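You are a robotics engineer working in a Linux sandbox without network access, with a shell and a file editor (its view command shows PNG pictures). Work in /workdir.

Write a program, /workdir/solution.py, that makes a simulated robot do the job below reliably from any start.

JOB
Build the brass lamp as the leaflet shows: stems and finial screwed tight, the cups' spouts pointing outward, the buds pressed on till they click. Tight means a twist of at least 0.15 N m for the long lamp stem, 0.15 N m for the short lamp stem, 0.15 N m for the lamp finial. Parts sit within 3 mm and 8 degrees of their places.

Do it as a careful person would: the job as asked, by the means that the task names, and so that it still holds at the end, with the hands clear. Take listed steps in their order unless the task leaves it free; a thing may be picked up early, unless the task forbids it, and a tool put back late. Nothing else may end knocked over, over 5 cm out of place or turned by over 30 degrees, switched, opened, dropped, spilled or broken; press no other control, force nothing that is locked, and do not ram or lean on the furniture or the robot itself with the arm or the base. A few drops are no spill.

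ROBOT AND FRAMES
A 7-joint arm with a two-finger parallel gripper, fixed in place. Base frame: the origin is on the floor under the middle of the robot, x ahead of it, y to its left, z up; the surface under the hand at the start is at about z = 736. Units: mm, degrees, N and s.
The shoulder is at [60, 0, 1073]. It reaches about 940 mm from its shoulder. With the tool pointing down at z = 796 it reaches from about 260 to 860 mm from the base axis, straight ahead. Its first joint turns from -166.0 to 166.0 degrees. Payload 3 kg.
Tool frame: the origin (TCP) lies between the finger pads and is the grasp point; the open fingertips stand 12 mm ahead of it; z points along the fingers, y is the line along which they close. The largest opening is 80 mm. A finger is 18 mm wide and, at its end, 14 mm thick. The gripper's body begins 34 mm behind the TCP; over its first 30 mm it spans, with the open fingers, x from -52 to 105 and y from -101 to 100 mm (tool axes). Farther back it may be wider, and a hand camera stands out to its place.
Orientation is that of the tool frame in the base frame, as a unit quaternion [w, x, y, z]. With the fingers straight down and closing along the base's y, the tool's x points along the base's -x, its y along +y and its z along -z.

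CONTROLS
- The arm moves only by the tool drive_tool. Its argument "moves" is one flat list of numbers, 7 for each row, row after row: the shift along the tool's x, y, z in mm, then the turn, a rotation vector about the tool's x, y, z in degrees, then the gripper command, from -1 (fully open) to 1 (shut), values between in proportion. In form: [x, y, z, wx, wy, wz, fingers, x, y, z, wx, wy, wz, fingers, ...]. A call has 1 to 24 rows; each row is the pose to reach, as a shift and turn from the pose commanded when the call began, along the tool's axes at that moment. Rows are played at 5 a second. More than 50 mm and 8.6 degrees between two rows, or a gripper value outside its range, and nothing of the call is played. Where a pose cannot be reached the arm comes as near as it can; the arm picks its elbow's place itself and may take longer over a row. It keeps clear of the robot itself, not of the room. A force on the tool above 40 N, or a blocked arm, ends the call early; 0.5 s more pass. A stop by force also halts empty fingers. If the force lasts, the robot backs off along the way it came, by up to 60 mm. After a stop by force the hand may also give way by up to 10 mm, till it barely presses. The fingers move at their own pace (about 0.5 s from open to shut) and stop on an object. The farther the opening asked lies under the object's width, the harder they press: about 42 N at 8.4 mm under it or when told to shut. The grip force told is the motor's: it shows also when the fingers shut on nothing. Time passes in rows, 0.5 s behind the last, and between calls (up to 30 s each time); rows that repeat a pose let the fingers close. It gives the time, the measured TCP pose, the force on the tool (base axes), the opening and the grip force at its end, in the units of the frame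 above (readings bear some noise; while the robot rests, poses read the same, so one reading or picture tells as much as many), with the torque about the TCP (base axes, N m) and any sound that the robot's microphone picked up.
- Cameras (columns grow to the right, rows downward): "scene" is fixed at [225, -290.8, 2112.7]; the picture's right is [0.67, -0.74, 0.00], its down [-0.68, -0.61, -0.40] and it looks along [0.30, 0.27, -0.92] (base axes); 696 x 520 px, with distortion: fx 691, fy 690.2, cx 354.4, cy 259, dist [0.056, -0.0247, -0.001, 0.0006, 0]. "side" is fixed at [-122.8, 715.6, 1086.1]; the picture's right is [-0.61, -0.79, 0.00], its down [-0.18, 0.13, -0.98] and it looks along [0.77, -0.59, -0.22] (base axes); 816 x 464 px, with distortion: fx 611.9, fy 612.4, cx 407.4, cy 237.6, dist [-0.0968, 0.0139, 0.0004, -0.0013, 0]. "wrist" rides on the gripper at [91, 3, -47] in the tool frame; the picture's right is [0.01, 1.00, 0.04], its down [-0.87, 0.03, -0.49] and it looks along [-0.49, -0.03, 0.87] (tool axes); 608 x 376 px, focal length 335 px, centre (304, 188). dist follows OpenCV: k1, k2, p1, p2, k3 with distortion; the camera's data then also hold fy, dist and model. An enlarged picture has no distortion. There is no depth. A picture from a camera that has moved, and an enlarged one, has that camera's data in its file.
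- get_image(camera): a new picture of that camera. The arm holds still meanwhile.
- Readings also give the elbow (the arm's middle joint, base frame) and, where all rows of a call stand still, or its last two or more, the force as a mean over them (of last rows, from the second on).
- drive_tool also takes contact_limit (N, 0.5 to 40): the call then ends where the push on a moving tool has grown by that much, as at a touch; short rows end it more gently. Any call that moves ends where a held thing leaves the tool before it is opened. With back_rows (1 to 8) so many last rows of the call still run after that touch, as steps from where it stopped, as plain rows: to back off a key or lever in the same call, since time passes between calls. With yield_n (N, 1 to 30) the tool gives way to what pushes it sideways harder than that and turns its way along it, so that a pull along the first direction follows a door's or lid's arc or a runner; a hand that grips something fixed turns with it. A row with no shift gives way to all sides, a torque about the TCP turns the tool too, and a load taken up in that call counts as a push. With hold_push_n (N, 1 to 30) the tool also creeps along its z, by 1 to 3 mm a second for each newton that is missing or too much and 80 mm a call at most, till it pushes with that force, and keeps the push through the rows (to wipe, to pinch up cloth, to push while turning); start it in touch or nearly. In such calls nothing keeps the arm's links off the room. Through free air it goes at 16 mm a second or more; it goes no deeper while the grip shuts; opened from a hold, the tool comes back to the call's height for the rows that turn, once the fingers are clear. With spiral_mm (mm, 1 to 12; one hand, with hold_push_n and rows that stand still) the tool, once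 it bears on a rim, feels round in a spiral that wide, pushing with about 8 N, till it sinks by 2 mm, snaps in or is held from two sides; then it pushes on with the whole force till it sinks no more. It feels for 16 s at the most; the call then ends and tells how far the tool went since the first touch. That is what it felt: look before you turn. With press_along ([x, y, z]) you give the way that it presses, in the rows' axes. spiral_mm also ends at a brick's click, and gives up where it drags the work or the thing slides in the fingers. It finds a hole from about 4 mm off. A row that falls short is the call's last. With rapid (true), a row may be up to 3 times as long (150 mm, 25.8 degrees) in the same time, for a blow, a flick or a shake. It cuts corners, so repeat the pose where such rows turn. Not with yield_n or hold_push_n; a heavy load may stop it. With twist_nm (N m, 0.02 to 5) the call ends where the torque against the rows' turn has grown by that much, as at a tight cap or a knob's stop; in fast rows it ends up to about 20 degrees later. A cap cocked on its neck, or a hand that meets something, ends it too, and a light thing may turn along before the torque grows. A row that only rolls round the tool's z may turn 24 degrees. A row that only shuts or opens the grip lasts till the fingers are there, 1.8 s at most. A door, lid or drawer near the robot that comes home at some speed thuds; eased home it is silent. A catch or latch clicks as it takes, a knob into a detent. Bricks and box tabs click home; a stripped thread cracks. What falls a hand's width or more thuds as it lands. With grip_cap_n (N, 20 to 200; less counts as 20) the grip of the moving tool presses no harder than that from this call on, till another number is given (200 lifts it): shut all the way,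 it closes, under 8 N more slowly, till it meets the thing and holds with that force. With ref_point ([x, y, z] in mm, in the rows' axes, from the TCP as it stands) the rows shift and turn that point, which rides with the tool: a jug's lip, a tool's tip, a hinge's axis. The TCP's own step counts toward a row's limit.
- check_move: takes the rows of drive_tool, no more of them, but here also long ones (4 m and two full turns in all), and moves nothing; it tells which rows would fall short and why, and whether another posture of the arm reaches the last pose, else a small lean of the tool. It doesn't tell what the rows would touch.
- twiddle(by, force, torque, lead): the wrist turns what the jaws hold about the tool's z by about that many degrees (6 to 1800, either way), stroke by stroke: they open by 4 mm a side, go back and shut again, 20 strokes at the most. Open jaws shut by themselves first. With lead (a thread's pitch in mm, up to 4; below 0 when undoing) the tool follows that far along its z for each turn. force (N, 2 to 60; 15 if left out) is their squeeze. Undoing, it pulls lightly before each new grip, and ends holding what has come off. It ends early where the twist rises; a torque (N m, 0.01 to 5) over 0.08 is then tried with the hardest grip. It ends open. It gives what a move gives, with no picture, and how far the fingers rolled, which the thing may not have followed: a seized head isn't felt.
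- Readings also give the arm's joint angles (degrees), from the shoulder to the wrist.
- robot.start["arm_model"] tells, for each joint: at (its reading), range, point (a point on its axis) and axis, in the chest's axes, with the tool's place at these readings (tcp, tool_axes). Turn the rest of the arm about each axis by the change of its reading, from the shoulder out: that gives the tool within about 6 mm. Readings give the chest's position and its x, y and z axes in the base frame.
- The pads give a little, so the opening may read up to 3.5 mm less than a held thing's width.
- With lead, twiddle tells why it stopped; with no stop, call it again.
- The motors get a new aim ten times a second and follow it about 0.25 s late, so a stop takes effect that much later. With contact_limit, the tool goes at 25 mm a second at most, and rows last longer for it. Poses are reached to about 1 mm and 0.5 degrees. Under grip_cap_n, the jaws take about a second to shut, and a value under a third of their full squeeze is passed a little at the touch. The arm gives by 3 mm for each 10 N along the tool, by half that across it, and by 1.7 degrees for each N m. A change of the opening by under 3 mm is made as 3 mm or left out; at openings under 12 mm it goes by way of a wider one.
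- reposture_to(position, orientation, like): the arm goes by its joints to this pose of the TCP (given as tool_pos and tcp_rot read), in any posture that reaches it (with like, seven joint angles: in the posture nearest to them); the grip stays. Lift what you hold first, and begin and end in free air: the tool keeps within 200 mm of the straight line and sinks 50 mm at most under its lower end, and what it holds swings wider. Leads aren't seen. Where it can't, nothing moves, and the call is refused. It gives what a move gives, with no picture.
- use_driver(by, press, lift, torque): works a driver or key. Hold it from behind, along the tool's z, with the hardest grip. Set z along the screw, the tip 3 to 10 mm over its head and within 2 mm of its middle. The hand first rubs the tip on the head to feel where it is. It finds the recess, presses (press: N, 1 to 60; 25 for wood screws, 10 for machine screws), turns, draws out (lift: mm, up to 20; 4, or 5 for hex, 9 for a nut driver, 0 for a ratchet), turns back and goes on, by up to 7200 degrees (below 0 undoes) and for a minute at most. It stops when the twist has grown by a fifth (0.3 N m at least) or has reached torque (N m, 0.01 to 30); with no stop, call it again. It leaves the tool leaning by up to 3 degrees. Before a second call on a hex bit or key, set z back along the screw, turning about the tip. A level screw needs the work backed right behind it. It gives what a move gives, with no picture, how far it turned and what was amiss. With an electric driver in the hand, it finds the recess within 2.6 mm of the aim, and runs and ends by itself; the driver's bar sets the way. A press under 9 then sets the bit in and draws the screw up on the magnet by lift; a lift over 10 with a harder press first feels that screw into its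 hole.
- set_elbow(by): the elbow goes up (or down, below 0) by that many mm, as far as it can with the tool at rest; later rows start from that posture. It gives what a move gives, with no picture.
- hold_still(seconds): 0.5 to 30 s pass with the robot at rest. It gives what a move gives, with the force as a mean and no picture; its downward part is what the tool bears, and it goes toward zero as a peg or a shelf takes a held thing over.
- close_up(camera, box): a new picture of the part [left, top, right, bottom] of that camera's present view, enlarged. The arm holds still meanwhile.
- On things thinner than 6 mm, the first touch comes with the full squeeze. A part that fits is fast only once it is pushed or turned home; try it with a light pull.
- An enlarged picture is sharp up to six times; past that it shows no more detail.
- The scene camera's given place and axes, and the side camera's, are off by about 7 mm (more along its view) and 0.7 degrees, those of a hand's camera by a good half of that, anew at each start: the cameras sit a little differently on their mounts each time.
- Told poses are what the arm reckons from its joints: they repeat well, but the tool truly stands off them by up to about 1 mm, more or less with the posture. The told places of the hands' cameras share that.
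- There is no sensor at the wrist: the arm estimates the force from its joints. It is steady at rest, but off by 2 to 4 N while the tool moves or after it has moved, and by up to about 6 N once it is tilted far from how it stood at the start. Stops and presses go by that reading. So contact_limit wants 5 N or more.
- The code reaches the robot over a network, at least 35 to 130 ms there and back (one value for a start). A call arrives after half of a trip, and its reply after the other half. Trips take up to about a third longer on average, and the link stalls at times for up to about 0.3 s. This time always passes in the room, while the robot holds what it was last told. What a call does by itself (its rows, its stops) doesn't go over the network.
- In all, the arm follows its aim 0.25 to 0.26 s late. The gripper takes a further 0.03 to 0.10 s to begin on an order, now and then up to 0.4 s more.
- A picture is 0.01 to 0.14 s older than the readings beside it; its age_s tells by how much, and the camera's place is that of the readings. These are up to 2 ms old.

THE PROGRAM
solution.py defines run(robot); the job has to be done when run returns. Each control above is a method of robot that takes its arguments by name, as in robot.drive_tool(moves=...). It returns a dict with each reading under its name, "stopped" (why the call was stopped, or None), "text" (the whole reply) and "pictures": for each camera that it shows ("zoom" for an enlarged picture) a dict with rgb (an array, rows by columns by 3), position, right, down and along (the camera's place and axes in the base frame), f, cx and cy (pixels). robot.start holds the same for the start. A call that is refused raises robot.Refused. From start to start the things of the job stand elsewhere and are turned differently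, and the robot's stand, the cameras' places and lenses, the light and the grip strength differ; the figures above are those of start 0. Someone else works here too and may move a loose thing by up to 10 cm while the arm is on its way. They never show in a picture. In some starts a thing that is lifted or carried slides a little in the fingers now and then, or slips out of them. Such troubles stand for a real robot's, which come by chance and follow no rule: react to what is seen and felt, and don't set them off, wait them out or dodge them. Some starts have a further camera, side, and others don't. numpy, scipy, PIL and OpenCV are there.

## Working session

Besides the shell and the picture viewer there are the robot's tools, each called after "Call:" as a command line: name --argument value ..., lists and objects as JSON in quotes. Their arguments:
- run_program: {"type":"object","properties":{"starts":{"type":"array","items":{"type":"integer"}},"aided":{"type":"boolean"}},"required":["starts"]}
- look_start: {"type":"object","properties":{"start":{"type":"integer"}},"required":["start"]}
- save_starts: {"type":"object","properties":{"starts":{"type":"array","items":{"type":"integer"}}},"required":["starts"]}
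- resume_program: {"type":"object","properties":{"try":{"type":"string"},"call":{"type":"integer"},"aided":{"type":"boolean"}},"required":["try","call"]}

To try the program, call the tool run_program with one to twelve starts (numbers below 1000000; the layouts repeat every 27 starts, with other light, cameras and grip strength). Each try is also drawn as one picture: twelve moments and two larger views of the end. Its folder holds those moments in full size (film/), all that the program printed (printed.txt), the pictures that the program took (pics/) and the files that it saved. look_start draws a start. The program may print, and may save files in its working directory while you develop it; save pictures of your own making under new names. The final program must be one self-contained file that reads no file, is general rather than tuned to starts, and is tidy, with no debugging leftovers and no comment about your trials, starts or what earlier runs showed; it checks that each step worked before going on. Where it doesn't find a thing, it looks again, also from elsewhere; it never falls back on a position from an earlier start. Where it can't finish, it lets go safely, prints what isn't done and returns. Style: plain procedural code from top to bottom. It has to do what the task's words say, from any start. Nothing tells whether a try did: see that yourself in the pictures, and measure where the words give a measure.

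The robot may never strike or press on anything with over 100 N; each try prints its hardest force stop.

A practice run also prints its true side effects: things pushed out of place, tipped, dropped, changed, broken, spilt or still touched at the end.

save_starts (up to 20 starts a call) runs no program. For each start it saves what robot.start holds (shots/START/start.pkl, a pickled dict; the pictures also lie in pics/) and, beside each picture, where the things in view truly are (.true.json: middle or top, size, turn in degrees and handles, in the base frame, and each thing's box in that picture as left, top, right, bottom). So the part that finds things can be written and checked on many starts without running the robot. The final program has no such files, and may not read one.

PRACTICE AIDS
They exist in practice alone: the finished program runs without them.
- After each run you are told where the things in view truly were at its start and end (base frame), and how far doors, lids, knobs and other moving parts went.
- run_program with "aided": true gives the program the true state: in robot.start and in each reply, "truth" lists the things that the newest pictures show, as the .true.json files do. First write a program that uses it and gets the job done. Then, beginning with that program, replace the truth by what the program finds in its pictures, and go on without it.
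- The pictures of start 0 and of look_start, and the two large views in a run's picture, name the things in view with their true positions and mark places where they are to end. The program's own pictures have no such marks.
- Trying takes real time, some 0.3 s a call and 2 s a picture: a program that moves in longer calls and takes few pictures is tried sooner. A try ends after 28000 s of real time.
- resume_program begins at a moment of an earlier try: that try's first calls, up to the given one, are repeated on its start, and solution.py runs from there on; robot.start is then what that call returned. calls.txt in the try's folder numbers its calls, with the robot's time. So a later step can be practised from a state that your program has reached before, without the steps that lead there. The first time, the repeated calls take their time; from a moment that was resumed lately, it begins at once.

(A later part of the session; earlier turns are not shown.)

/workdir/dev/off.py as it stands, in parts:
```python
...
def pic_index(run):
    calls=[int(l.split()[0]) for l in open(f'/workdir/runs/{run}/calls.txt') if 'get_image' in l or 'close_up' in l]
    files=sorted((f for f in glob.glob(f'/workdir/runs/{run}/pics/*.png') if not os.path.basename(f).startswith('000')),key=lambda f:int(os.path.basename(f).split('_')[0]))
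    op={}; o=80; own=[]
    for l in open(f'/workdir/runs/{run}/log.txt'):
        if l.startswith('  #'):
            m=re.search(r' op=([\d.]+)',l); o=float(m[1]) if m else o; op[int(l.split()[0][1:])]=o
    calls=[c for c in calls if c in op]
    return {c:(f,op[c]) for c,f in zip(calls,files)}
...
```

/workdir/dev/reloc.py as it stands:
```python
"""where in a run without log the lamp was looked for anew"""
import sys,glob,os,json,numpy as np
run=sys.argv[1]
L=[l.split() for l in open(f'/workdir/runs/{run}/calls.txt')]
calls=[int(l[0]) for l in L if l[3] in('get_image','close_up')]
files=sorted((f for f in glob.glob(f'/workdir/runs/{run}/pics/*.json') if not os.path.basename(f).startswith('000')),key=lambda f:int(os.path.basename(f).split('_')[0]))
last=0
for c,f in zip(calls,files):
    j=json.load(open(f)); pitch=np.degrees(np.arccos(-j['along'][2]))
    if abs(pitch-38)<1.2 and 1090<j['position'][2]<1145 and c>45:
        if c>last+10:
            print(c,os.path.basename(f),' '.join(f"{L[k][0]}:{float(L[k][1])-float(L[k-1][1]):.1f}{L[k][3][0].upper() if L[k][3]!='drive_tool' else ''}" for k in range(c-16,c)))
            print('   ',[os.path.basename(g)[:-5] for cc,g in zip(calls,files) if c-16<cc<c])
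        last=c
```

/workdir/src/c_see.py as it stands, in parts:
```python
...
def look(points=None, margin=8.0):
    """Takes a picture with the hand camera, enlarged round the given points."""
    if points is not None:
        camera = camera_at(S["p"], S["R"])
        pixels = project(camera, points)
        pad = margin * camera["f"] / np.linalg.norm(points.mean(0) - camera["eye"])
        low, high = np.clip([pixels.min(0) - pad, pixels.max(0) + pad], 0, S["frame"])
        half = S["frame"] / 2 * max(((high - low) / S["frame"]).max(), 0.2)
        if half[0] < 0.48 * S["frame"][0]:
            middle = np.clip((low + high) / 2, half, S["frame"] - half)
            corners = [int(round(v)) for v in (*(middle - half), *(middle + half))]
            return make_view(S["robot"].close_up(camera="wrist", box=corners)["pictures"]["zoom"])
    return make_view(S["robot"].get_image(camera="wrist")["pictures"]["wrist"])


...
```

Call:
run_program --starts '[186,187,188,189,190,191,192,193,194,195,196,197]'

```text
start 186: the program ran to its end; ended at 2077 s after 1203 calls; force stops 0; side effects: none; picture: runs/035_start186/film.png
truly, at the start (base frame, mm): lamp foot middle [609.0, -12.0, 777.0], turned -180.0 degrees; round drip dish middle [719.0, -227.0, 759.0], turned 81.0 degrees; five-armed lamp branch middle [719.0, 327.0, 767.0], turned 83.0 degrees; five-lipped oil bowl middle [727.0, -437.0, 760.0], turned -145.0 degrees; spouted oil cup middle [556.0, -236.0, 759.0], turned 129.0 degrees; spouted oil cup middle [360.0, -388.0, 751.0], turned 5.0 degrees; spouted oil cup middle [349.0, -235.0, 751.0], turned 142.0 degrees; spouted oil cup middle [452.0, -229.0, 751.0], turned -46.0 degrees; spouted oil cup middle [442.0, -442.0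, 751.0], turned -78.0 degrees; long lamp stem middle [560.0, 119.0, 767.0], turned -110.0 degrees; short lamp stem middle [659.0, 157.0, 764.0], turned 93.0 degrees; lamp finial middle [767.0, 160.0, 765.0], turned 54.0 degrees; lamp bud middle [588.0, -182.0, 759.0], turned 176.0 degrees; lamp bud middle [562.0, -134.0, 759.0], turned 38.0 degrees; lamp bud middle [497.0, -154.0, 759.0], turned 159.0 degrees; lamp bud middle [571.0, -378.0, 759.0], turned -55.0 degrees
truly, at the end (base frame, mm): lamp foot middle [607.0, -14.0, 777.0], turned 174.0 degrees; round drip dish middle [606.0, -14.0, 791.0], turned 107.0 degrees; five-armed lamp branch middle [609.0, -7.0, 874.0], turned -18.0 degrees; five-lipped oil bowl middle [607.0, -14.0, 932.0], turned 126.0 degrees; spouted oil cup middle [544.0, -59.0, 877.0], turned -144.0 degrees; spouted oil cup middle [631.0, 59.0, 877.0], turned 71.0 degrees; spouted oil cup middle [630.0, -88.0, 877.0], turned -72.0 degrees; spouted oil cup middle [684.0, -14.0, 877.0], turned 0.0 degrees; spouted oil cup middle [545.0, 32.0, 877.0], turned 144.0 degrees; long lamp stem middle [607.0, -14.0, 844.0], turned 148.0 degrees; short lamp stem middle [607.0, -14.0, 915.0], turned -167.0 degrees; lamp finial middle [607.0, -14.0, 967.0], turned -11.0 degrees; lamp bud middle [548.0, 29.0, 891.0], turned 131.0 degrees; lamp bud middle [679.0, -14.0, 891.0], turned 12.0 degrees; lamp bud middle [548.0, -56.0, 891.0], turned -27.0 degrees; lamp bud middle [629.0, 55.0, 891.0], turned -105.0 degrees
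Trying again: the short stem left the fingers
Trying again: the short stem left the fingers
Trying again: the bud left the fingers
Trying again: the finial left the fingers
The lamp is built.

start 187: the program ran to its end; ended at 2823 s after 1728 calls; force stops 0; side effects: none; picture: runs/035_start187/film.png
truly, at the start (base frame, mm): lamp foot middle [625.0, 82.0, 770.0], turned 105.0 degrees; round drip dish middle [780.0, -77.0, 752.0], turned 99.0 degrees; five-armed lamp branch middle [579.0, 417.0, 760.0], turned 53.0 degrees; five-lipped oil bowl middle [869.0, -272.0, 752.0], turned 15.0 degrees; spouted oil cup middle [593.0, -133.0, 752.0], turned 172.0 degrees; spouted oil cup middle [531.0, -352.0, 744.0], turned 135.0 degrees; spouted oil cup middle [671.0, -241.0, 752.0], turned 6.0 degrees; spouted oil cup middle [632.0, -75.0, 752.0], turned 5.0 degrees; spouted oil cup middle [622.0, -357.0, 744.0], turned 42.0 degrees; long lamp stem middle [632.0, 204.0, 752.0], turned -21.0 degrees; short lamp stem middle [588.0, 284.0, 757.0], turned 112.0 degrees; lamp finial middle [789.0, 116.0, 750.0], turned -146.0 degrees; lamp bud middle [701.0, -57.0, 755.0], turned 99.0 degrees; lamp bud middle [709.0, -106.0, 755.0], turned 99.0 degrees; lamp bud middle [721.0, -223.0, 752.0], turned -132.0 degrees; lamp bud middle [731.0, -289.0, 752.0], turned -154.0 degrees
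truly, at the end (base frame, mm): lamp foot middle [622.0, 81.0, 770.0], turned 100.0 degrees; round drip dish middle [622.0, 81.0, 784.0], turned 98.0 degrees; five-armed lamp branch middle [623.0, 88.0, 867.0], turned -7.0 degrees; five-lipped oil bowl middle [622.0, 80.0, 925.0], turned -153.0 degrees; spouted oil cup middle [552.0, 114.0, 870.0], turned 155.0 degrees; spouted oil cup middle [569.0, 24.0, 870.0], turned -133.0 degrees; spouted oil cup middle [698.0, 95.0, 870.0], turned 11.0 degrees; spouted oil cup middle [659.0, 13.0, 870.0], turned -62.0 degrees; spouted oil cup middle [631.0, 158.0, 870.0], turned 83.0 degrees; long lamp stem middle [622.0, 81.0, 837.0], turned -55.0 degrees; short lamp stem middle [622.0, 81.0, 908.0], turned -117.0 degrees; lamp finial middle [622.0, 81.0, 960.0], turned 35.0 degrees; lamp bud middle [557.0, 112.0, 885.0], turned 43.0 degrees; lamp bud middle [572.0, 28.0, 885.0], turned 45.0 degrees; lamp bud middle [693.0, 94.0, 885.0], turned -8.0 degrees; lamp bud middle [631.0, 152.0, 885.0], turned -91.0 degrees
Trying again: the cup left the fingers
Trying again: the finial left the fingers
Trying again: the finial left the fingers
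The lamp is built.

start 188: the program ran to its end; ended at 1825 s after 945 calls; force stops 0; side effects: none; picture: runs/035_start188/film.png
truly, at the start (base frame, mm): lamp foot middle [529.0, 114.0, 765.0], turned 22.0 degrees; round drip dish middle [745.0, -10.0, 748.0], turned 101.0 degrees; five-armed lamp branch middle [544.0, 428.0, 755.0], turned 157.0 degrees; five-lipped oil bowl middle [790.0, -163.0, 748.0], turned 116.0 degrees; spouted oil cup middle [394.0, -60.0, 739.0], turned 86.0 degrees; spouted oil cup middle [646.0, -262.0, 739.0], turned 106.0 degrees; spouted oil cup middle [540.0, -313.0, 739.0], turned 154.0 degrees; spouted oil cup middle [600.0, -73.0, 747.0], turned 59.0 degrees; spouted oil cup middle [633.0, -142.0, 747.0], turned 4.0 degrees; long lamp stem middle [457.0, 248.0, 752.0], turned -31.0 degrees; short lamp stem middle [581.0, 295.0, 752.0], turned 177.0 degrees; lamp finial middle [705.0, 140.0, 746.0], turned 104.0 degrees; lamp bud middle [666.0, 6.0, 751.0], turned 101.0 degrees; lamp bud middle [565.0, 21.0, 748.0], turned 115.0 degrees; lamp bud middle [538.0, -31.0, 748.0], turned 28.0 degrees; lamp bud middle [711.0, -186.0, 748.0], turned -94.0 degrees
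truly, at the end (base frame, mm): lamp foot middle [525.0, 113.0, 765.0], turned 8.0 degrees; round drip dish middle [525.0, 114.0, 780.0], turned 106.0 degrees; five-armed lamp branch middle [518.0, 115.0, 862.0], turned 68.0 degrees; five-lipped oil bowl middle [526.0, 113.0, 920.0], turned -3.0 degrees; spouted oil cup middle [599.0, 131.0, 865.0], turned 14.0 degrees; spouted oil cup middle [475.0, 53.0, 865.0], turned -130.0 degrees; spouted oil cup middle [453.0, 142.0, 865.0], turned 158.0 degrees; spouted oil cup middle [530.0, 190.0, 865.0], turned 86.0 degrees; spouted oil cup middle [566.0, 47.0, 865.0], turned -59.0 degrees; long lamp stem middle [525.0, 113.0, 833.0], turned -178.0 degrees; short lamp stem middle [525.0, 113.0, 903.0], turned 56.0 degrees; lamp finial middle [525.0, 113.0, 956.0], turned -98.0 degrees; lamp bud middle [478.0, 58.0, 880.0], turned 163.0 degrees; lamp bud middle [458.0, 140.0, 880.0], turned -176.0 degrees; lamp bud middle [529.0, 185.0, 880.0], turned 122.0 degrees; lamp bud middle [563.0, 52.0, 880.0], turned -76.0 degrees
Trying again: the bud isn't where it was
The lamp is built.

start 189: the program ran to its end; ended at 1648 s after 859 calls; force stops 0; side effects: none; picture: runs/035_start189/film.png
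truly, at the start (base frame, mm): lamp foot middle [645.0, 102.0, 769.0], turned 162.0 degrees; round drip dish middle [790.0, -85.0, 752.0], turned 96.0 degrees; five-armed lamp branch middle [628.0, 424.0, 759.0], turned -18.0 degrees; five-lipped oil bowl middle [803.0, -220.0, 752.0], turned 96.0 degrees; spouted oil cup middle [496.0, -113.0, 743.0], turned 113.0 degrees; spouted oil cup middle [467.0, -192.0, 743.0], turned -87.0 degrees; spouted oil cup middle [538.0, -301.0, 743.0], turned 34.0 degrees; spouted oil cup middle [647.0, -66.0, 751.0], turned -82.0 degrees; spouted oil cup middle [652.0, -237.0, 751.0], turned -28.0 degrees; long lamp stem middle [543.0, 286.0, 759.0], turned -133.0 degrees; short lamp stem middle [599.0, 241.0, 780.0], turned 49.0 degrees; lamp finial middle [774.0, 283.0, 758.0], turned 43.0 degrees; lamp bud middle [672.0, -14.0, 744.0], turned -14.0 degrees; lamp bud middle [717.0, -111.0, 755.0], turned 96.0 degrees; lamp bud middle [863.0, -279.0, 752.0], turned -111.0 degrees; lamp bud middle [736.0, -298.0, 752.0], turned -46.0 degrees
truly, at the end (base frame, mm): lamp foot middle [637.0, 104.0, 769.0], turned 155.0 degrees; round drip dish middle [637.0, 104.0, 784.0], turned 129.0 degrees; five-armed lamp branch middle [643.0, 104.0, 866.0], turned -83.0 degrees; five-lipped oil bowl middle [637.0, 104.0, 924.0], turned -11.0 degrees; spouted oil cup middle [581.0, 51.0, 869.0], turned -136.0 degrees; spouted oil cup middle [670.0, 34.0, 869.0], turned -65.0 degrees; spouted oil cup middle [651.0, 180.0, 869.0], turned 79.0 degrees; spouted oil cup middle [569.0, 141.0, 869.0], turned 151.0 degrees; spouted oil cup middle [714.0, 113.0, 869.0], turned 8.0 degrees; long lamp stem middle [637.0, 104.0, 837.0], turned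 45.0 degrees; short lamp stem middle [637.0, 104.0, 907.0], turned -70.0 degrees; lamp finial middle [637.0, 104.0, 960.0], turned -98.0 degrees; lamp bud middle [667.0, 38.0, 884.0], turned -81.0 degrees; lamp bud middle [584.0, 54.0, 884.0], turned 43.0 degrees; lamp bud middle [650.0, 174.0, 884.0], turned -100.0 degrees; lamp bud middle [708.0, 113.0, 884.0], turned 25.0 degrees
Trying again: the long stem isn't where it was
The lamp is built.

start 190: the program ran to its end; ended at 1612 s after 847 calls; force stops 0; side effects: none; picture: runs/035_start190/film.png
truly, at the start (base frame, mm): lamp foot middle [601.0, 64.0, 782.0], turned -68.0 degrees; round drip dish middle [773.0, -84.0, 765.0], turned 106.0 degrees; five-armed lamp branch middle [565.0, 337.0, 772.0], turned 158.0 degrees; five-lipped oil bowl middle [830.0, -277.0, 765.0], turned 108.0 degrees; spouted oil cup middle [538.0, -145.0, 764.0], turned -79.0 degrees; spouted oil cup middle [491.0, -244.0, 756.0], turned 49.0 degrees; spouted oil cup middle [506.0, -347.0, 756.0], turned 74.0 degrees; spouted oil cup middle [620.0, -151.0, 764.0], turned -100.0 degrees; spouted oil cup middle [709.0, -374.0, 756.0], turned -9.0 degrees; long lamp stem middle [507.0, 188.0, 772.0], turned 90.0 degrees; short lamp stem middle [607.0, 235.0, 793.0], turned 114.0 degrees; lamp finial middle [764.0, 82.0, 763.0], turned 55.0 degrees; lamp bud middle [690.0, -278.0, 765.0], turned -23.0 degrees; lamp bud middle [585.0, -38.0, 756.0], turned 26.0 degrees; lamp bud middle [720.0, -171.0, 768.0], turned 106.0 degrees; lamp bud middle [733.0, -219.0, 768.0], turned 106.0 degrees
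truly, at the end (base frame, mm): lamp foot middle [594.0, 62.0, 782.0], turned -78.0 degrees; round drip dish middle [594.0, 63.0, 797.0], turned 100.0 degrees; five-armed lamp branch middle [595.0, 68.0, 879.0], turned -14.0 degrees; five-lipped oil bowl middle [595.0, 62.0, 937.0], turned -12.0 degrees; spouted oil cup middle [528.0, 103.0, 882.0], turned 148.0 degrees; spouted oil cup middle [612.0, 137.0, 882.0], turned 76.0 degrees; spouted oil cup middle [623.0, -10.0, 882.0], turned -68.0 degrees; spouted oil cup middle [535.0, 12.0, 882.0], turned -140.0 degrees; spouted oil cup middle [671.0, 68.0, 882.0], turned 4.0 degrees; long lamp stem middle [594.0, 62.0, 850.0], turned 53.0 degrees; short lamp stem middle [594.0, 62.0, 920.0], turned -14.0 degrees; lamp finial middle [594.0, 62.0, 972.0], turned 75.0 degrees; lamp bud middle [611.0, 131.0, 897.0], turned 111.0 degrees; lamp bud middle [621.0, -5.0, 897.0], turned 7.0 degrees; lamp bud middle [539.0, 15.0, 897.0], turned 170.0 degrees; lamp bud middle [533.0, 99.0, 897.0], turned -17.0 degrees
Trying again: the long stem isn't where it was
The lamp is built.

start 191: the program ran to its end; ended at 1809 s after 913 calls; force stops 0; side effects: none; picture: runs/035_start191/film.png
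truly, at the start (base frame, mm): lamp foot middle [537.0, -364.0, 765.0], turned 57.0 degrees; round drip dish middle [515.0, -606.0, 748.0], turned 51.0 degrees; five-armed lamp branch middle [766.0, -93.0, 755.0], turned -134.0 degrees; five-lipped oil bowl middle [450.0, -773.0, 748.0], turned 168.0 degrees; spouted oil cup middle [351.0, -440.0, 747.0], turned 60.0 degrees; spouted oil cup middle [184.0, -517.0, 739.0], turned 70.0 degrees; spouted oil cup middle [226.0, -610.0, 747.0], turned 60.0 degrees; spouted oil cup middle [426.0, -495.0, 747.0], turned 44.0 degrees; spouted oil cup middle [324.0, -627.0, 747.0], turned 9.0 degrees; long lamp stem middle [529.0, -232.0, 747.0], turned 81.0 degrees; short lamp stem middle [625.0, -242.0, 752.0], turned 55.0 degrees; lamp finial middle [781.0, -263.0, 754.0], turned 148.0 degrees; lamp bud middle [448.0, -406.0, 739.0], turned 115.0 degrees; lamp bud middle [374.0, -749.0, 748.0], turned 33.0 degrees; lamp bud middle [389.0, -698.0, 748.0], turned 22.0 degrees; lamp bud middle [304.0, -695.0, 748.0], turned -122.0 degrees
truly, at the end (base frame, mm): lamp foot middle [535.0, -363.0, 765.0], turned 55.0 degrees; round drip dish middle [535.0, -362.0, 780.0], turned 55.0 degrees; five-armed lamp branch middle [532.0, -369.0, 862.0], turned 163.0 degrees; five-lipped oil bowl middle [535.0, -362.0, 920.0], turned 20.0 degrees; spouted oil cup middle [512.0, -437.0, 865.0], turned -107.0 degrees; spouted oil cup middle [457.0, -364.0, 865.0], turned -179.0 degrees; spouted oil cup middle [509.0, -290.0, 865.0], turned 109.0 degrees; spouted oil cup middle [596.0, -316.0, 865.0], turned 38.0 degrees; spouted oil cup middle [598.0, -406.0, 865.0], turned -35.0 degrees; long lamp stem middle [535.0, -363.0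, 833.0], turned 117.0 degrees; short lamp stem middle [535.0, -363.0, 903.0], turned 163.0 degrees; lamp finial middle [535.0, -363.0, 955.0], turned 140.0 degrees; lamp bud middle [510.0, -295.0, 880.0], turned 129.0 degrees; lamp bud middle [513.0, -432.0, 880.0], turned 56.0 degrees; lamp bud middle [462.0, -364.0, 880.0], turned 161.0 degrees; lamp bud middle [591.0, -319.0, 880.0], turned 34.0 degrees
The lamp is built.

start 192: the program ran to its end; ended at 1714 s after 924 calls; force stops 1, the hardest at 40 N; side effects: none; picture: runs/035_start192/film.png
truly, at the start (base frame, mm): lamp foot middle [418.0, 464.0, 778.0], turned 33.0 degrees; round drip dish middle [683.0, 508.0, 761.0], turned 142.0 degrees; five-armed lamp branch middle [157.0, 785.0, 768.0], turned 165.0 degrees; five-lipped oil bowl middle [790.0, 424.0, 761.0], turned 142.0 degrees; spouted oil cup middle [579.0, 315.0, 760.0], turned -145.0 degrees; spouted oil cup middle [802.0, 240.0, 752.0], turned 39.0 degrees; spouted oil cup middle [538.0, 222.0, 752.0], turned 106.0 degrees; spouted oil cup middle [584.0, 390.0, 760.0], turned -122.0 degrees; spouted oil cup middle [706.0, 129.0, 752.0], turned -55.0 degrees; long lamp stem middle [373.0, 566.0, 760.0], turned -27.0 degrees; short lamp stem middle [254.0, 677.0, 765.0], turned 54.0 degrees; lamp finial middle [351.0, 731.0, 767.0], turned 133.0 degrees; lamp bud middle [612.0, 468.0, 764.0], turned 142.0 degrees; lamp bud middle [651.0, 437.0, 764.0], turned 142.0 degrees; lamp bud middle [691.0, 406.0, 764.0], turned 142.0 degrees; lamp bud middle [803.0, 289.0, 752.0], turned -59.0 degrees
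truly, at the end (base frame, mm): lamp foot middle [418.0, 461.0, 778.0], turned 21.0 degrees; round drip dish middle [418.0, 462.0, 793.0], turned 35.0 degrees; five-armed lamp branch middle [411.0, 459.0, 875.0], turned 109.0 degrees; five-lipped oil bowl middle [418.0, 461.0, 933.0], turned -34.0 degrees; spouted oil cup middle [419.0, 384.0, 878.0], turned -89.0 degrees; spouted oil cup middle [372.0, 523.0, 878.0], turned 126.0 degrees; spouted oil cup middle [462.0, 524.0, 878.0], turned 54.0 degrees; spouted oil cup middle [491.0, 438.0, 878.0], turned -17.0 degrees; spouted oil cup middle [345.0, 436.0, 878.0], turned -162.0 degrees; long lamp stem middle [418.0, 461.0, 846.0], turned -21.0 degrees; short lamp stem middle [418.0, 461.0, 916.0], turned -70.0 degrees; lamp finial middle [418.0, 461.0, 968.0], turned -64.0 degrees; lamp bud middle [486.0, 440.0, 893.0], turned -140.0 degrees; lamp bud middle [419.0, 389.0, 893.0], turned -154.0 degrees; lamp bud middle [349.0, 438.0, 893.0], turned 29.0 degrees; lamp bud middle [374.0, 519.0, 893.0], turned -90.0 degrees
Trying again: the long stem left the fingers
The lamp is built.

start 193: the program ran to its end; ended at 1636 s after 848 calls; force stops 0; side effects: none; picture: runs/035_start193/film.png
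truly, at the start (base frame, mm): lamp foot middle [470.0, 503.0, 771.0], turned 127.0 degrees; round drip dish middle [710.0, 450.0, 753.0], turned 131.0 degrees; five-armed lamp branch middle [304.0, 794.0, 761.0], turned 72.0 degrees; five-lipped oil bowl middle [822.0, 325.0, 754.0], turned -5.0 degrees; spouted oil cup middle [445.0, 250.0, 745.0], turned 126.0 degrees; spouted oil cup middle [565.0, 174.0, 745.0], turned -76.0 degrees; spouted oil cup middle [781.0, 159.0, 745.0], turned -19.0 degrees; spouted oil cup middle [587.0, 297.0, 753.0], turned -21.0 degrees; spouted oil cup middle [656.0, 237.0, 753.0], turned -30.0 degrees; long lamp stem middle [293.0, 587.0, 761.0], turned 43.0 degrees; short lamp stem middle [328.0, 655.0, 782.0], turned 88.0 degrees; lamp finial middle [524.0, 615.0, 751.0], turned 175.0 degrees; lamp bud middle [633.0, 426.0, 756.0], turned 131.0 degrees; lamp bud middle [511.0, 372.0, 753.0], turned 80.0 degrees; lamp bud middle [645.0, 352.0, 753.0], turned 49.0 degrees; lamp bud middle [756.0, 256.0, 753.0], turned -111.0 degrees
truly, at the end (base frame, mm): lamp foot middle [468.0, 497.0, 771.0], turned 127.0 degrees; round drip dish middle [468.0, 498.0, 785.0], turned 94.0 degrees; five-armed lamp branch middle [474.0, 495.0, 868.0], turned -111.0 degrees; five-lipped oil bowl middle [467.0, 497.0, 926.0], turned -113.0 degrees; spouted oil cup middle [516.0, 558.0, 871.0], turned 51.0 degrees; spouted oil cup middle [540.0, 470.0, 871.0], turned -21.0 degrees; spouted oil cup middle [394.0, 477.0, 871.0], turned -164.0 degrees; spouted oil cup middle [425.0, 562.0, 871.0], turned 124.0 degrees; spouted oil cup middle [464.0, 420.0, 871.0], turned -92.0 degrees; long lamp stem middle [468.0, 497.0, 838.0], turned 19.0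 degrees; short lamp stem middle [468.0, 497.0, 909.0], turned -50.0 degrees; lamp finial middle [468.0, 497.0, 961.0], turned 123.0 degrees; lamp bud middle [465.0, 426.0, 885.0], turned 31.0 degrees; lamp bud middle [513.0, 554.0, 885.0], turned 92.0 degrees; lamp bud middle [428.0, 558.0, 885.0], turned 149.0 degrees; lamp bud middle [535.0, 472.0, 885.0], turned -35.0 degrees
Trying again: the bud isn't where it was
Trying again: the fingers missed the bud
The lamp is built.

start 194: the program ran to its end; ended at 1736 s after 919 calls; force stops 0; side effects: none; picture: runs/035_start194/film.png
truly, at the start (base frame, mm): lamp foot middle [624.0, 160.0, 776.0], turned 103.0 degrees; round drip dish middle [792.0, -3.0, 758.0], turned 103.0 degrees; five-armed lamp branch middle [557.0, 480.0, 766.0], turned 10.0 degrees; five-lipped oil bowl middle [823.0, -135.0, 759.0], turned 103.0 degrees; spouted oil cup middle [619.0, -18.0, 758.0], turned 66.0 degrees; spouted oil cup middle [637.0, -137.0, 758.0], turned 142.0 degrees; spouted oil cup middle [432.0, -183.0, 750.0], turned 80.0 degrees; spouted oil cup middle [427.0, -85.0, 750.0], turned 20.0 degrees; spouted oil cup middle [697.0, -283.0, 750.0], turned 30.0 degrees; long lamp stem middle [565.0, 290.0, 766.0], turned 92.0 degrees; short lamp stem middle [608.0, 362.0, 763.0], turned 120.0 degrees; lamp finial middle [674.0, 327.0, 764.0], turned 160.0 degrees; lamp bud middle [637.0, 34.0, 758.0], turned 14.0 degrees; lamp bud middle [658.0, 78.0, 750.0], turned -64.0 degrees; lamp bud middle [757.0, -222.0, 758.0], turned 0.0 degrees; lamp bud middle [685.0, -56.0, 758.0], turned -147.0 degrees
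truly, at the end (base frame, mm): lamp foot middle [620.0, 157.0, 776.0], turned 94.0 degrees; round drip dish middle [620.0, 158.0, 790.0], turned 95.0 degrees; five-armed lamp branch middle [627.0, 160.0, 873.0], turned -73.0 degrees; five-lipped oil bowl middle [621.0, 157.0, 931.0], turned -2.0 degrees; spouted oil cup middle [694.0, 180.0, 876.0], turned 17.0 degrees; spouted oil cup middle [547.0, 182.0, 876.0], turned 161.0 degrees; spouted oil cup middle [574.0, 95.0, 876.0], turned -127.0 degrees; spouted oil cup middle [665.0, 95.0, 876.0], turned -52.0 degrees; spouted oil cup middle [621.0, 235.0, 876.0], turned 88.0 degrees; long lamp stem middle [620.0, 157.0, 843.0], turned -140.0 degrees; short lamp stem middle [620.0, 157.0, 914.0], turned -83.0 degrees; lamp finial middle [620.0, 157.0, 966.0], turned -95.0 degrees; lamp bud middle [552.0, 181.0, 891.0], turned -30.0 degrees; lamp bud middle [577.0, 100.0, 891.0], turned 92.0 degrees; lamp bud middle [662.0, 99.0, 891.0], turned -37.0 degrees; lamp bud middle [621.0, 230.0, 891.0], turned 95.0 degrees
The lamp is built.

start 195: the program ran to its end; ended at 1657 s after 894 calls; force stops 0; side effects: none; picture: runs/035_start195/film.png
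truly, at the start (base frame, mm): lamp foot middle [568.0, 355.0, 773.0], turned 133.0 degrees; round drip dish middle [790.0, 253.0, 755.0], turned 125.0 degrees; five-armed lamp branch middle [502.0, 612.0, 762.0], turned -138.0 degrees; five-lipped oil bowl middle [923.0, 129.0, 756.0], turned 23.0 degrees; spouted oil cup middle [500.0, 67.0, 747.0], turned -118.0 degrees; spouted oil cup middle [690.0, 113.0, 755.0], turned -116.0 degrees; spouted oil cup middle [537.0, -21.0, 747.0], turned 97.0 degrees; spouted oil cup middle [666.0, 207.0, 755.0], turned 133.0 degrees; spouted oil cup middle [768.0, -56.0, 747.0], turned 36.0 degrees; long lamp stem middle [390.0, 498.0, 763.0], turned 163.0 degrees; short lamp stem middle [505.0, 484.0, 760.0], turned -143.0 degrees; lamp finial middle [696.0, 458.0, 753.0], turned -47.0 degrees; lamp bud middle [584.0, 188.0, 755.0], turned -157.0 degrees; lamp bud middle [794.0, 101.0, 755.0], turned -119.0 degrees; lamp bud middle [663.0, 247.0, 755.0], turned 60.0 degrees; lamp bud middle [879.0, 46.0, 747.0], turned -45.0 degrees
truly, at the end (base frame, mm): lamp foot middle [565.0, 353.0, 773.0], turned 132.0 degrees; round drip dish middle [564.0, 354.0, 787.0], turned 135.0 degrees; five-armed lamp branch middle [563.0, 347.0, 869.0], turned 164.0 degrees; five-lipped oil bowl middle [565.0, 353.0, 927.0], turned -123.0 degrees; spouted oil cup middle [630.0, 311.0, 873.0], turned -33.0 degrees; spouted oil cup middle [488.0, 351.0, 873.0], turned -177.0 degrees; spouted oil cup middle [626.0, 402.0, 873.0], turned 38.0 degrees; spouted oil cup middle [545.0, 279.0, 873.0], turned -106.0 degrees; spouted oil cup middle [538.0, 426.0, 873.0], turned 110.0 degrees; long lamp stem middle [565.0, 353.0, 840.0], turned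 -94.0 degrees; short lamp stem middle [565.0, 353.0, 911.0], turned 105.0 degrees; lamp finial middle [565.0, 353.0, 963.0], turned -66.0 degrees; lamp bud middle [493.0, 351.0, 887.0], turned -147.0 degrees; lamp bud middle [625.0, 314.0, 887.0], turned 126.0 degrees; lamp bud middle [546.0, 284.0, 887.0], turned -122.0 degrees; lamp bud middle [621.0, 398.0, 887.0], turned -46.0 degrees
The lamp is built.

start 196: the program ran to its end; ended at 2529 s after 1421 calls; force stops 0; side effects: none; picture: runs/035_start196/film.png
truly, at the start (base frame, mm): lamp foot middle [595.0, 57.0, 781.0], turned 8.0 degrees; round drip dish middle [800.0, -107.0, 763.0], turned 97.0 degrees; five-armed lamp branch middle [602.0, 449.0, 770.0], turned 89.0 degrees; five-lipped oil bowl middle [870.0, -299.0, 764.0], turned 21.0 degrees; spouted oil cup middle [548.0, -134.0, 759.0], turned -72.0 degrees; spouted oil cup middle [570.0, -367.0, 755.0], turned 31.0 degrees; spouted oil cup middle [570.0, -253.0, 763.0], turned -155.0 degrees; spouted oil cup middle [667.0, -130.0, 763.0], turned -106.0 degrees; spouted oil cup middle [669.0, -382.0, 755.0], turned -126.0 degrees; long lamp stem middle [528.0, 196.0, 771.0], turned 174.0 degrees; short lamp stem middle [635.0, 251.0, 792.0], turned 101.0 degrees; lamp finial middle [674.0, 219.0, 769.0], turned -22.0 degrees; lamp bud middle [722.0, -85.0, 766.0], turned 97.0 degrees; lamp bud middle [608.0, -65.0, 763.0], turned 84.0 degrees; lamp bud middle [531.0, -84.0, 755.0], turned -77.0 degrees; lamp bud middle [740.0, -234.0, 766.0], turned 97.0 degrees
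truly, at the end (base frame, mm): lamp foot middle [514.0, 77.0, 781.0], turned -3.0 degrees; round drip dish middle [514.0, 78.0, 795.0], turned 128.0 degrees; five-armed lamp branch middle [515.0, 84.0, 877.0], turned -5.0 degrees; five-lipped oil bowl middle [514.0, 77.0, 936.0], turned -75.0 degrees; spouted oil cup middle [590.0, 95.0, 881.0], turned 13.0 degrees; spouted oil cup middle [520.0, 154.0, 881.0], turned 85.0 degrees; spouted oil cup middle [464.0, 19.0, 881.0], turned -130.0 degrees; spouted oil cup middle [443.0, 107.0, 881.0], turned 157.0 degrees; spouted oil cup middle [554.0, 12.0, 881.0], turned -58.0 degrees; long lamp stem middle [514.0, 77.0, 848.0], turned 38.0 degrees; short lamp stem middle [514.0, 77.0, 919.0], turned -16.0 degrees; lamp finial middle [514.0, 77.0, 971.0], turned 176.0 degrees; lamp bud middle [467.0, 23.0, 895.0], turned -53.0 degrees; lamp bud middle [551.0, 16.0, 895.0], turned 73.0 degrees; lamp bud middle [584.0, 94.0, 895.0], turned 82.0 degrees; lamp bud middle [447.0, 105.0, 895.0], turned 115.0 degrees
Trying again: the fingers missed the cup
Trying again: the bud left the fingers
Trying again: the bud left the fingers
Trying again: the bud left the fingers
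Trying again: the bud left the fingers
Trying again: the hand couldn't get at the bud
Trying again: the hand couldn't get at the bud
The lamp is built.

start 197: the program ran to its end; ended at 1569 s after 825 calls; force stops 0; side effects: none; picture: runs/035_start197/film.png
truly, at the start (base frame, mm): lamp foot middle [596.0, 335.0, 767.0], turned -150.0 degrees; round drip dish middle [783.0, 213.0, 749.0], turned 120.0 degrees; five-armed lamp branch middle [458.0, 659.0, 756.0], turned 37.0 degrees; five-lipped oil bowl middle [852.0, 96.0, 750.0], turned 120.0 degrees; spouted oil cup middle [698.0, 109.0, 749.0], turned -40.0 degrees; spouted oil cup middle [789.0, -76.0, 741.0], turned 112.0 degrees; spouted oil cup middle [467.0, -48.0, 741.0], turned -141.0 degrees; spouted oil cup middle [539.0, 41.0, 741.0], turned 150.0 degrees; spouted oil cup middle [639.0, -146.0, 741.0], turned -137.0 degrees; long lamp stem middle [411.0, 415.0, 757.0], turned 81.0 degrees; short lamp stem middle [463.0, 486.0, 754.0], turned -76.0 degrees; lamp finial middle [561.0, 566.0, 755.0], turned -21.0 degrees; lamp bud middle [901.0, 44.0, 749.0], turned -64.0 degrees; lamp bud middle [728.0, 160.0, 752.0], turned 120.0 degrees; lamp bud middle [627.0, 185.0, 749.0], turned -139.0 degrees; lamp bud middle [593.0, 129.0, 749.0], turned 78.0 degrees
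truly, at the end (base frame, mm): lamp foot middle [596.0, 334.0, 767.0], turned -156.0 degrees; round drip dish middle [596.0, 335.0, 781.0], turned 126.0 degrees; five-armed lamp branch middle [601.0, 339.0, 863.0], turned -54.0 degrees; five-lipped oil bowl middle [597.0, 335.0, 921.0], turned 18.0 degrees; spouted oil cup middle [519.0, 335.0, 867.0], turned -179.0 degrees; spouted oil cup middle [658.0, 290.0, 867.0], turned -36.0 degrees; spouted oil cup middle [572.0, 408.0, 867.0], turned 108.0 degrees; spouted oil cup middle [658.0, 380.0, 867.0], turned 37.0 degrees; spouted oil cup middle [572.0, 262.0, 867.0], turned -107.0 degrees; long lamp stem middle [596.0, 334.0, 834.0], turned 142.0 degrees; short lamp stem middle [596.0, 334.0, 905.0], turned -135.0 degrees; lamp finial middle [596.0, 334.0, 957.0], turned -130.0 degrees; lamp bud middle [654.0, 377.0, 881.0], turned -134.0 degrees; lamp bud middle [524.0, 335.0, 881.0], turned 7.0 degrees; lamp bud middle [574.0, 267.0, 881.0], turned -42.0 degrees; lamp bud middle [573.0, 403.0, 881.0], turned 137.0 degrees
The lamp is built.
```

```bash
cd /workdir && python3 dev/reloc.py 035_start187 | cut -c1-250; grep -n twiddle runs/035_start187/calls.txt | tr '\n' ';'; echo; grep -c close_up runs/035_start187/calls.txt runs/035_start188/calls.txt; grep close_up runs/035_start187/calls.txt | awk '{printf "%s:%d ", $1,$2}'; echo; grep -n twiddle runs/035_start192/calls.txt | tr '\n' ';'
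```

```text
423 469_wrist.json 408:2.2 409:6.5 410:3.4 411:1.3S 412:0.8 413:0.1G 414:1.3 415:0.1G 416:1.4 417:2.8 418:1.3 419:1.8 420:1.2 421:3.6 422:4.9 423:0.2G
    ['459_wrist', '461_wrist']
943 1001_wrist.json 928:4.2 929:1.4S 930:0.8 931:0.2G 932:1.0 933:0.2G 934:1.2 935:0.2G 936:1.2 937:2.9 938:1.2 939:2.0 940:1.2 941:3.5 942:5.5 943:0.1G
    ['989_wrist', '991_wrist', '993_wrist']
997 1056_wrist.json 982:5.7 983:0.2G 984:1.2 985:0.1G 986:1.3 987:0.1G 988:1.3 989:2.8 990:1.3 991:2.2 992:1.3 993:3.4 994:4.3 995:1.3S 996:0.8 997:0.1G
    ['1042_wrist', '1044_wrist', '1046_wrist']
240:240 419.6 s twiddle;241:241 463.9 s twiddle;242:242 475.9 s twiddle;333:333 676.8 s twiddle;334:334 720.9 s twiddle;335:335 732.5 s twiddle;1716:1716 2697.0 s twiddle;1717:1717 2756.9 s twiddle;1718:1718 2790.5 s twiddle;1719:1719 2802.7 s twiddle;
runs/035_start187/calls.txt:80
runs/035_start188/calls.txt:51
22:24 24:28 26:32 28:34 30:38 34:44 36:48 80:125 107:167 131:202 155:237 179:273 203:309 227:341 294:562 320:595 355:767 378:803 399:835 476:958 499:995 525:1030 552:1073 574:1104 596:1138 598:1140 600:1141 602:1143 622:1170 642:1197 662:1225 664:1227 666:1228 668:1230 692:1263 716:1297 718:1298 720:1300 722:1301 748:1343 772:1375 794:1408 821:1447 823:1448 825:1450 827:1451 851:1483 882:1539 906:1570 908:1572 910:1573 912:1575 1045:1779 1069:1810 1093:1841 1117:1871 1141:1902 1165:1932 1189:1963 1213:1993 1237:2024 1261:2054 1285:2084 1309:2114 1333:2145 1357:2176 1381:2206 1405:2237 1429:2267 1453:2298 1477:2328 1501:2359 1525:2389 1549:2420 1573:2450 1597:2480 1621:2511 1645:2542 1677:2583 1703:2616 
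302:302 483.7 s twiddle;303:303 527.9 s twiddle;304:304 533.3 s twiddle;392:392 723.9 s twiddle;393:393 769.3 s twiddle;394:394 781.2 s twiddle;910:910 1587.3 s twiddle;911:911 1647.2 s twiddle;912:912 1681.1 s twiddle;913:913 1693.2 s twiddle;
```

View /workdir/runs/035_start187/film.png

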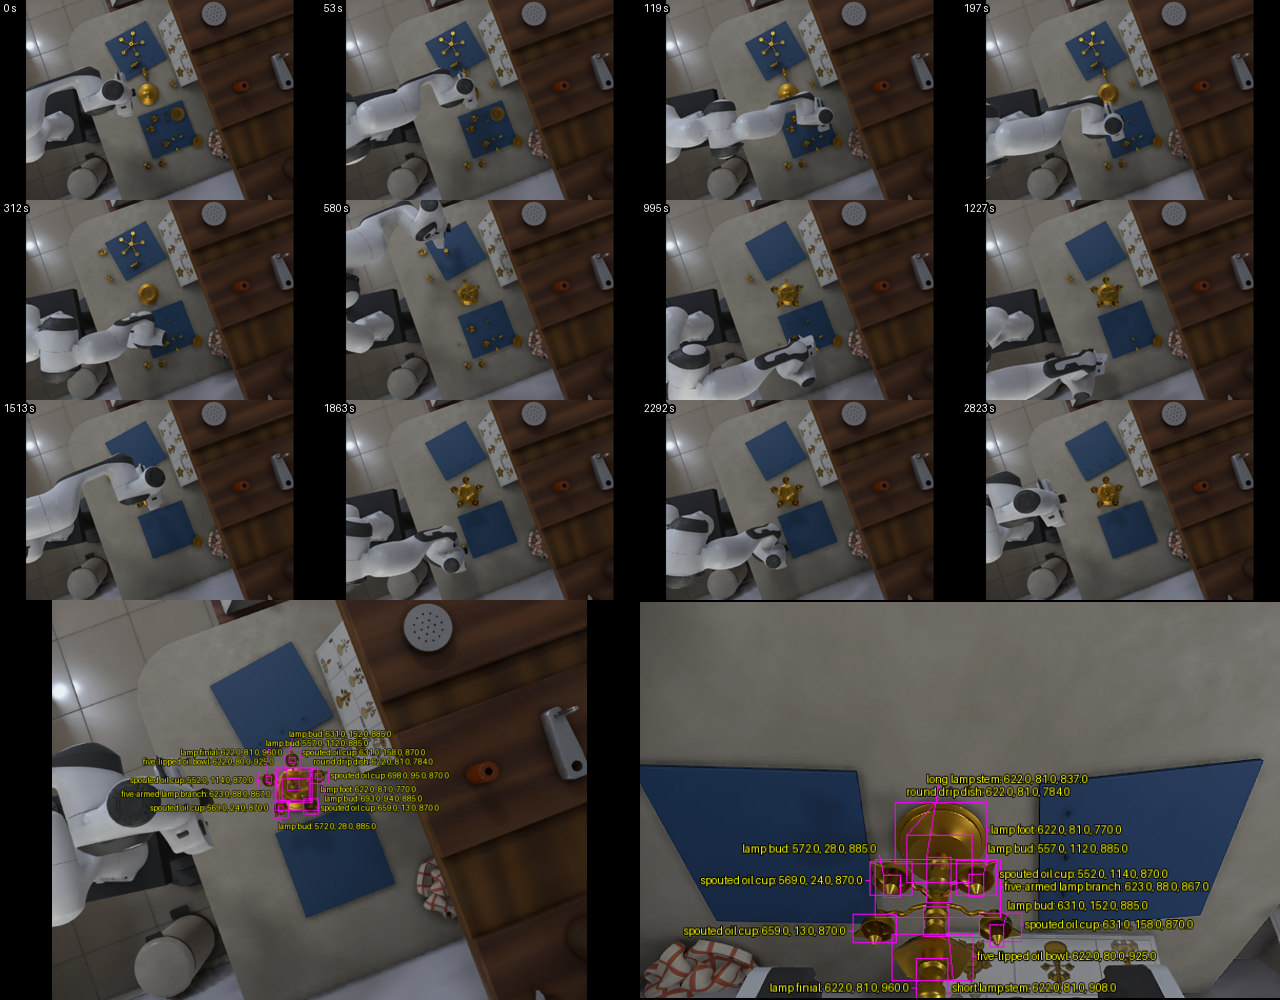

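```bash
cd /workdir && cat > dev/mont.py <<'E'
"""mont.py RUN FROMCALL TOCALL [cols] -> dev/m.png"""
import sys,glob,os,cv2,numpy as np,json
run=sys.argv[1]; a,b=map(int,sys.argv[2:4]); n=int(sys.argv[4]) if len(sys.argv)>4 else 3
L=[l.split() for l in open(f'/workdir/runs/{run}/calls.txt')]
calls=[int(l[0]) for l in L if l[3] in('get_image','close_up')]
files=sorted((f for f in glob.glob(f'/workdir/runs/{run}/pics/*.png') if not os.path.basename(f).startswith('000')),key=lambda f:int(os.path.basename(f).split('_')[0]))
ims=[]
for c,f in zip(calls,files):
    if a<=c<=b:
        im=cv2.resize(cv2.imread(f),(456,282)); cv2.putText(im,str(c),(5,20),0,0.7,(255,255,255),2); ims.append(im)
        j=json.load(open(f[:-3]+'json')); print(c,os.path.basename(f),np.round(j['position']),np.round(j['along'],2))
while len(ims)%n: ims.append(ims[-1]*0)
cv2.imwrite('/workdir/dev/m.png',np.vstack([np.hstack(ims[i:i+n]) for i in range(0,len(ims),n)]))
E
python3 dev/mont.py 035_start187 1100 1150; sed -n 1100,1125p runs/035_start187/calls.txt | tr '\n' ';'
```

```text
1101 1161_wrist.png [ 409. -176.  923.] [ 0.57  0.02 -0.82]
1103 1163_wrist.png [ 410. -237.  923.] [ 0.56  0.02 -0.83]
1105 1165_wrist.png [ 412. -236.  858.] [ 0.56  0.02 -0.83]
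1107 1167_wrist.png [ 409. -176.  924.] [ 0.56  0.02 -0.83]
1109 1169_wrist.png [ 411. -236.  924.] [ 0.56  0.02 -0.83]
1111 1171_wrist.png [ 413. -236.  859.] [ 0.56  0.02 -0.83]
1117 1178_zoom.png [ 414. -236.  869.] [ 0.56  0.01 -0.83]
1118 1179_wrist.png [ 414. -236.  869.] [ 0.56  0.01 -0.83]
1125 1186_wrist.png [ 408. -176.  923.] [ 0.56  0.02 -0.83]
1127 1188_wrist.png [ 410. -236.  923.] [ 0.56  0.02 -0.83]
1129 1190_wrist.png [ 412. -236.  859.] [ 0.56  0.02 -0.83]
1131 1192_wrist.png [ 408. -176.  924.] [ 0.56  0.02 -0.83]
1133 1194_wrist.png [ 411. -236.  924.] [ 0.56  0.02 -0.83]
1135 1196_wrist.png [ 412. -237.  860.] [ 0.56  0.02 -0.83]
1141 1202_zoom.png [ 414. -236.  868.] [ 0.56  0.01 -0.83]
1142 1203_wrist.png [ 414. -236.  868.] [ 0.56  0.01 -0.83]
1149 1210_wrist.png [ 407. -176.  923.] [ 0.56  0.02 -0.83]
1100 1852.8 s drive_tool;1101 1853.0 s get_image;1102 1854.0 s drive_tool;1103 1854.2 s get_image;1104 1855.4 s drive_tool;1105 1855.6 s get_image;1106 1858.3 s drive_tool;1107 1858.4 s get_image;1108 1859.5 s drive_tool;1109 1859.6 s get_image;1110 1860.9 s drive_tool;1111 1861.0 s get_image;1112 1862.7 s drive_tool;1113 1865.3 s drive_tool;1114 1866.6 s drive_tool;1115 1868.6 s drive_tool;1116 1871.5 s drive_tool;1117 1871.7 s close_up;1118 1871.8 s get_image;1119 1874.9 s drive_tool;1120 1877.4 s drive_tool;1121 1878.6 s drive_tool;1122 1879.6 s drive_tool;1123 1881.5 s drive_tool;1124 1883.4 s drive_tool;1125 1883.5 s get_image;
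```

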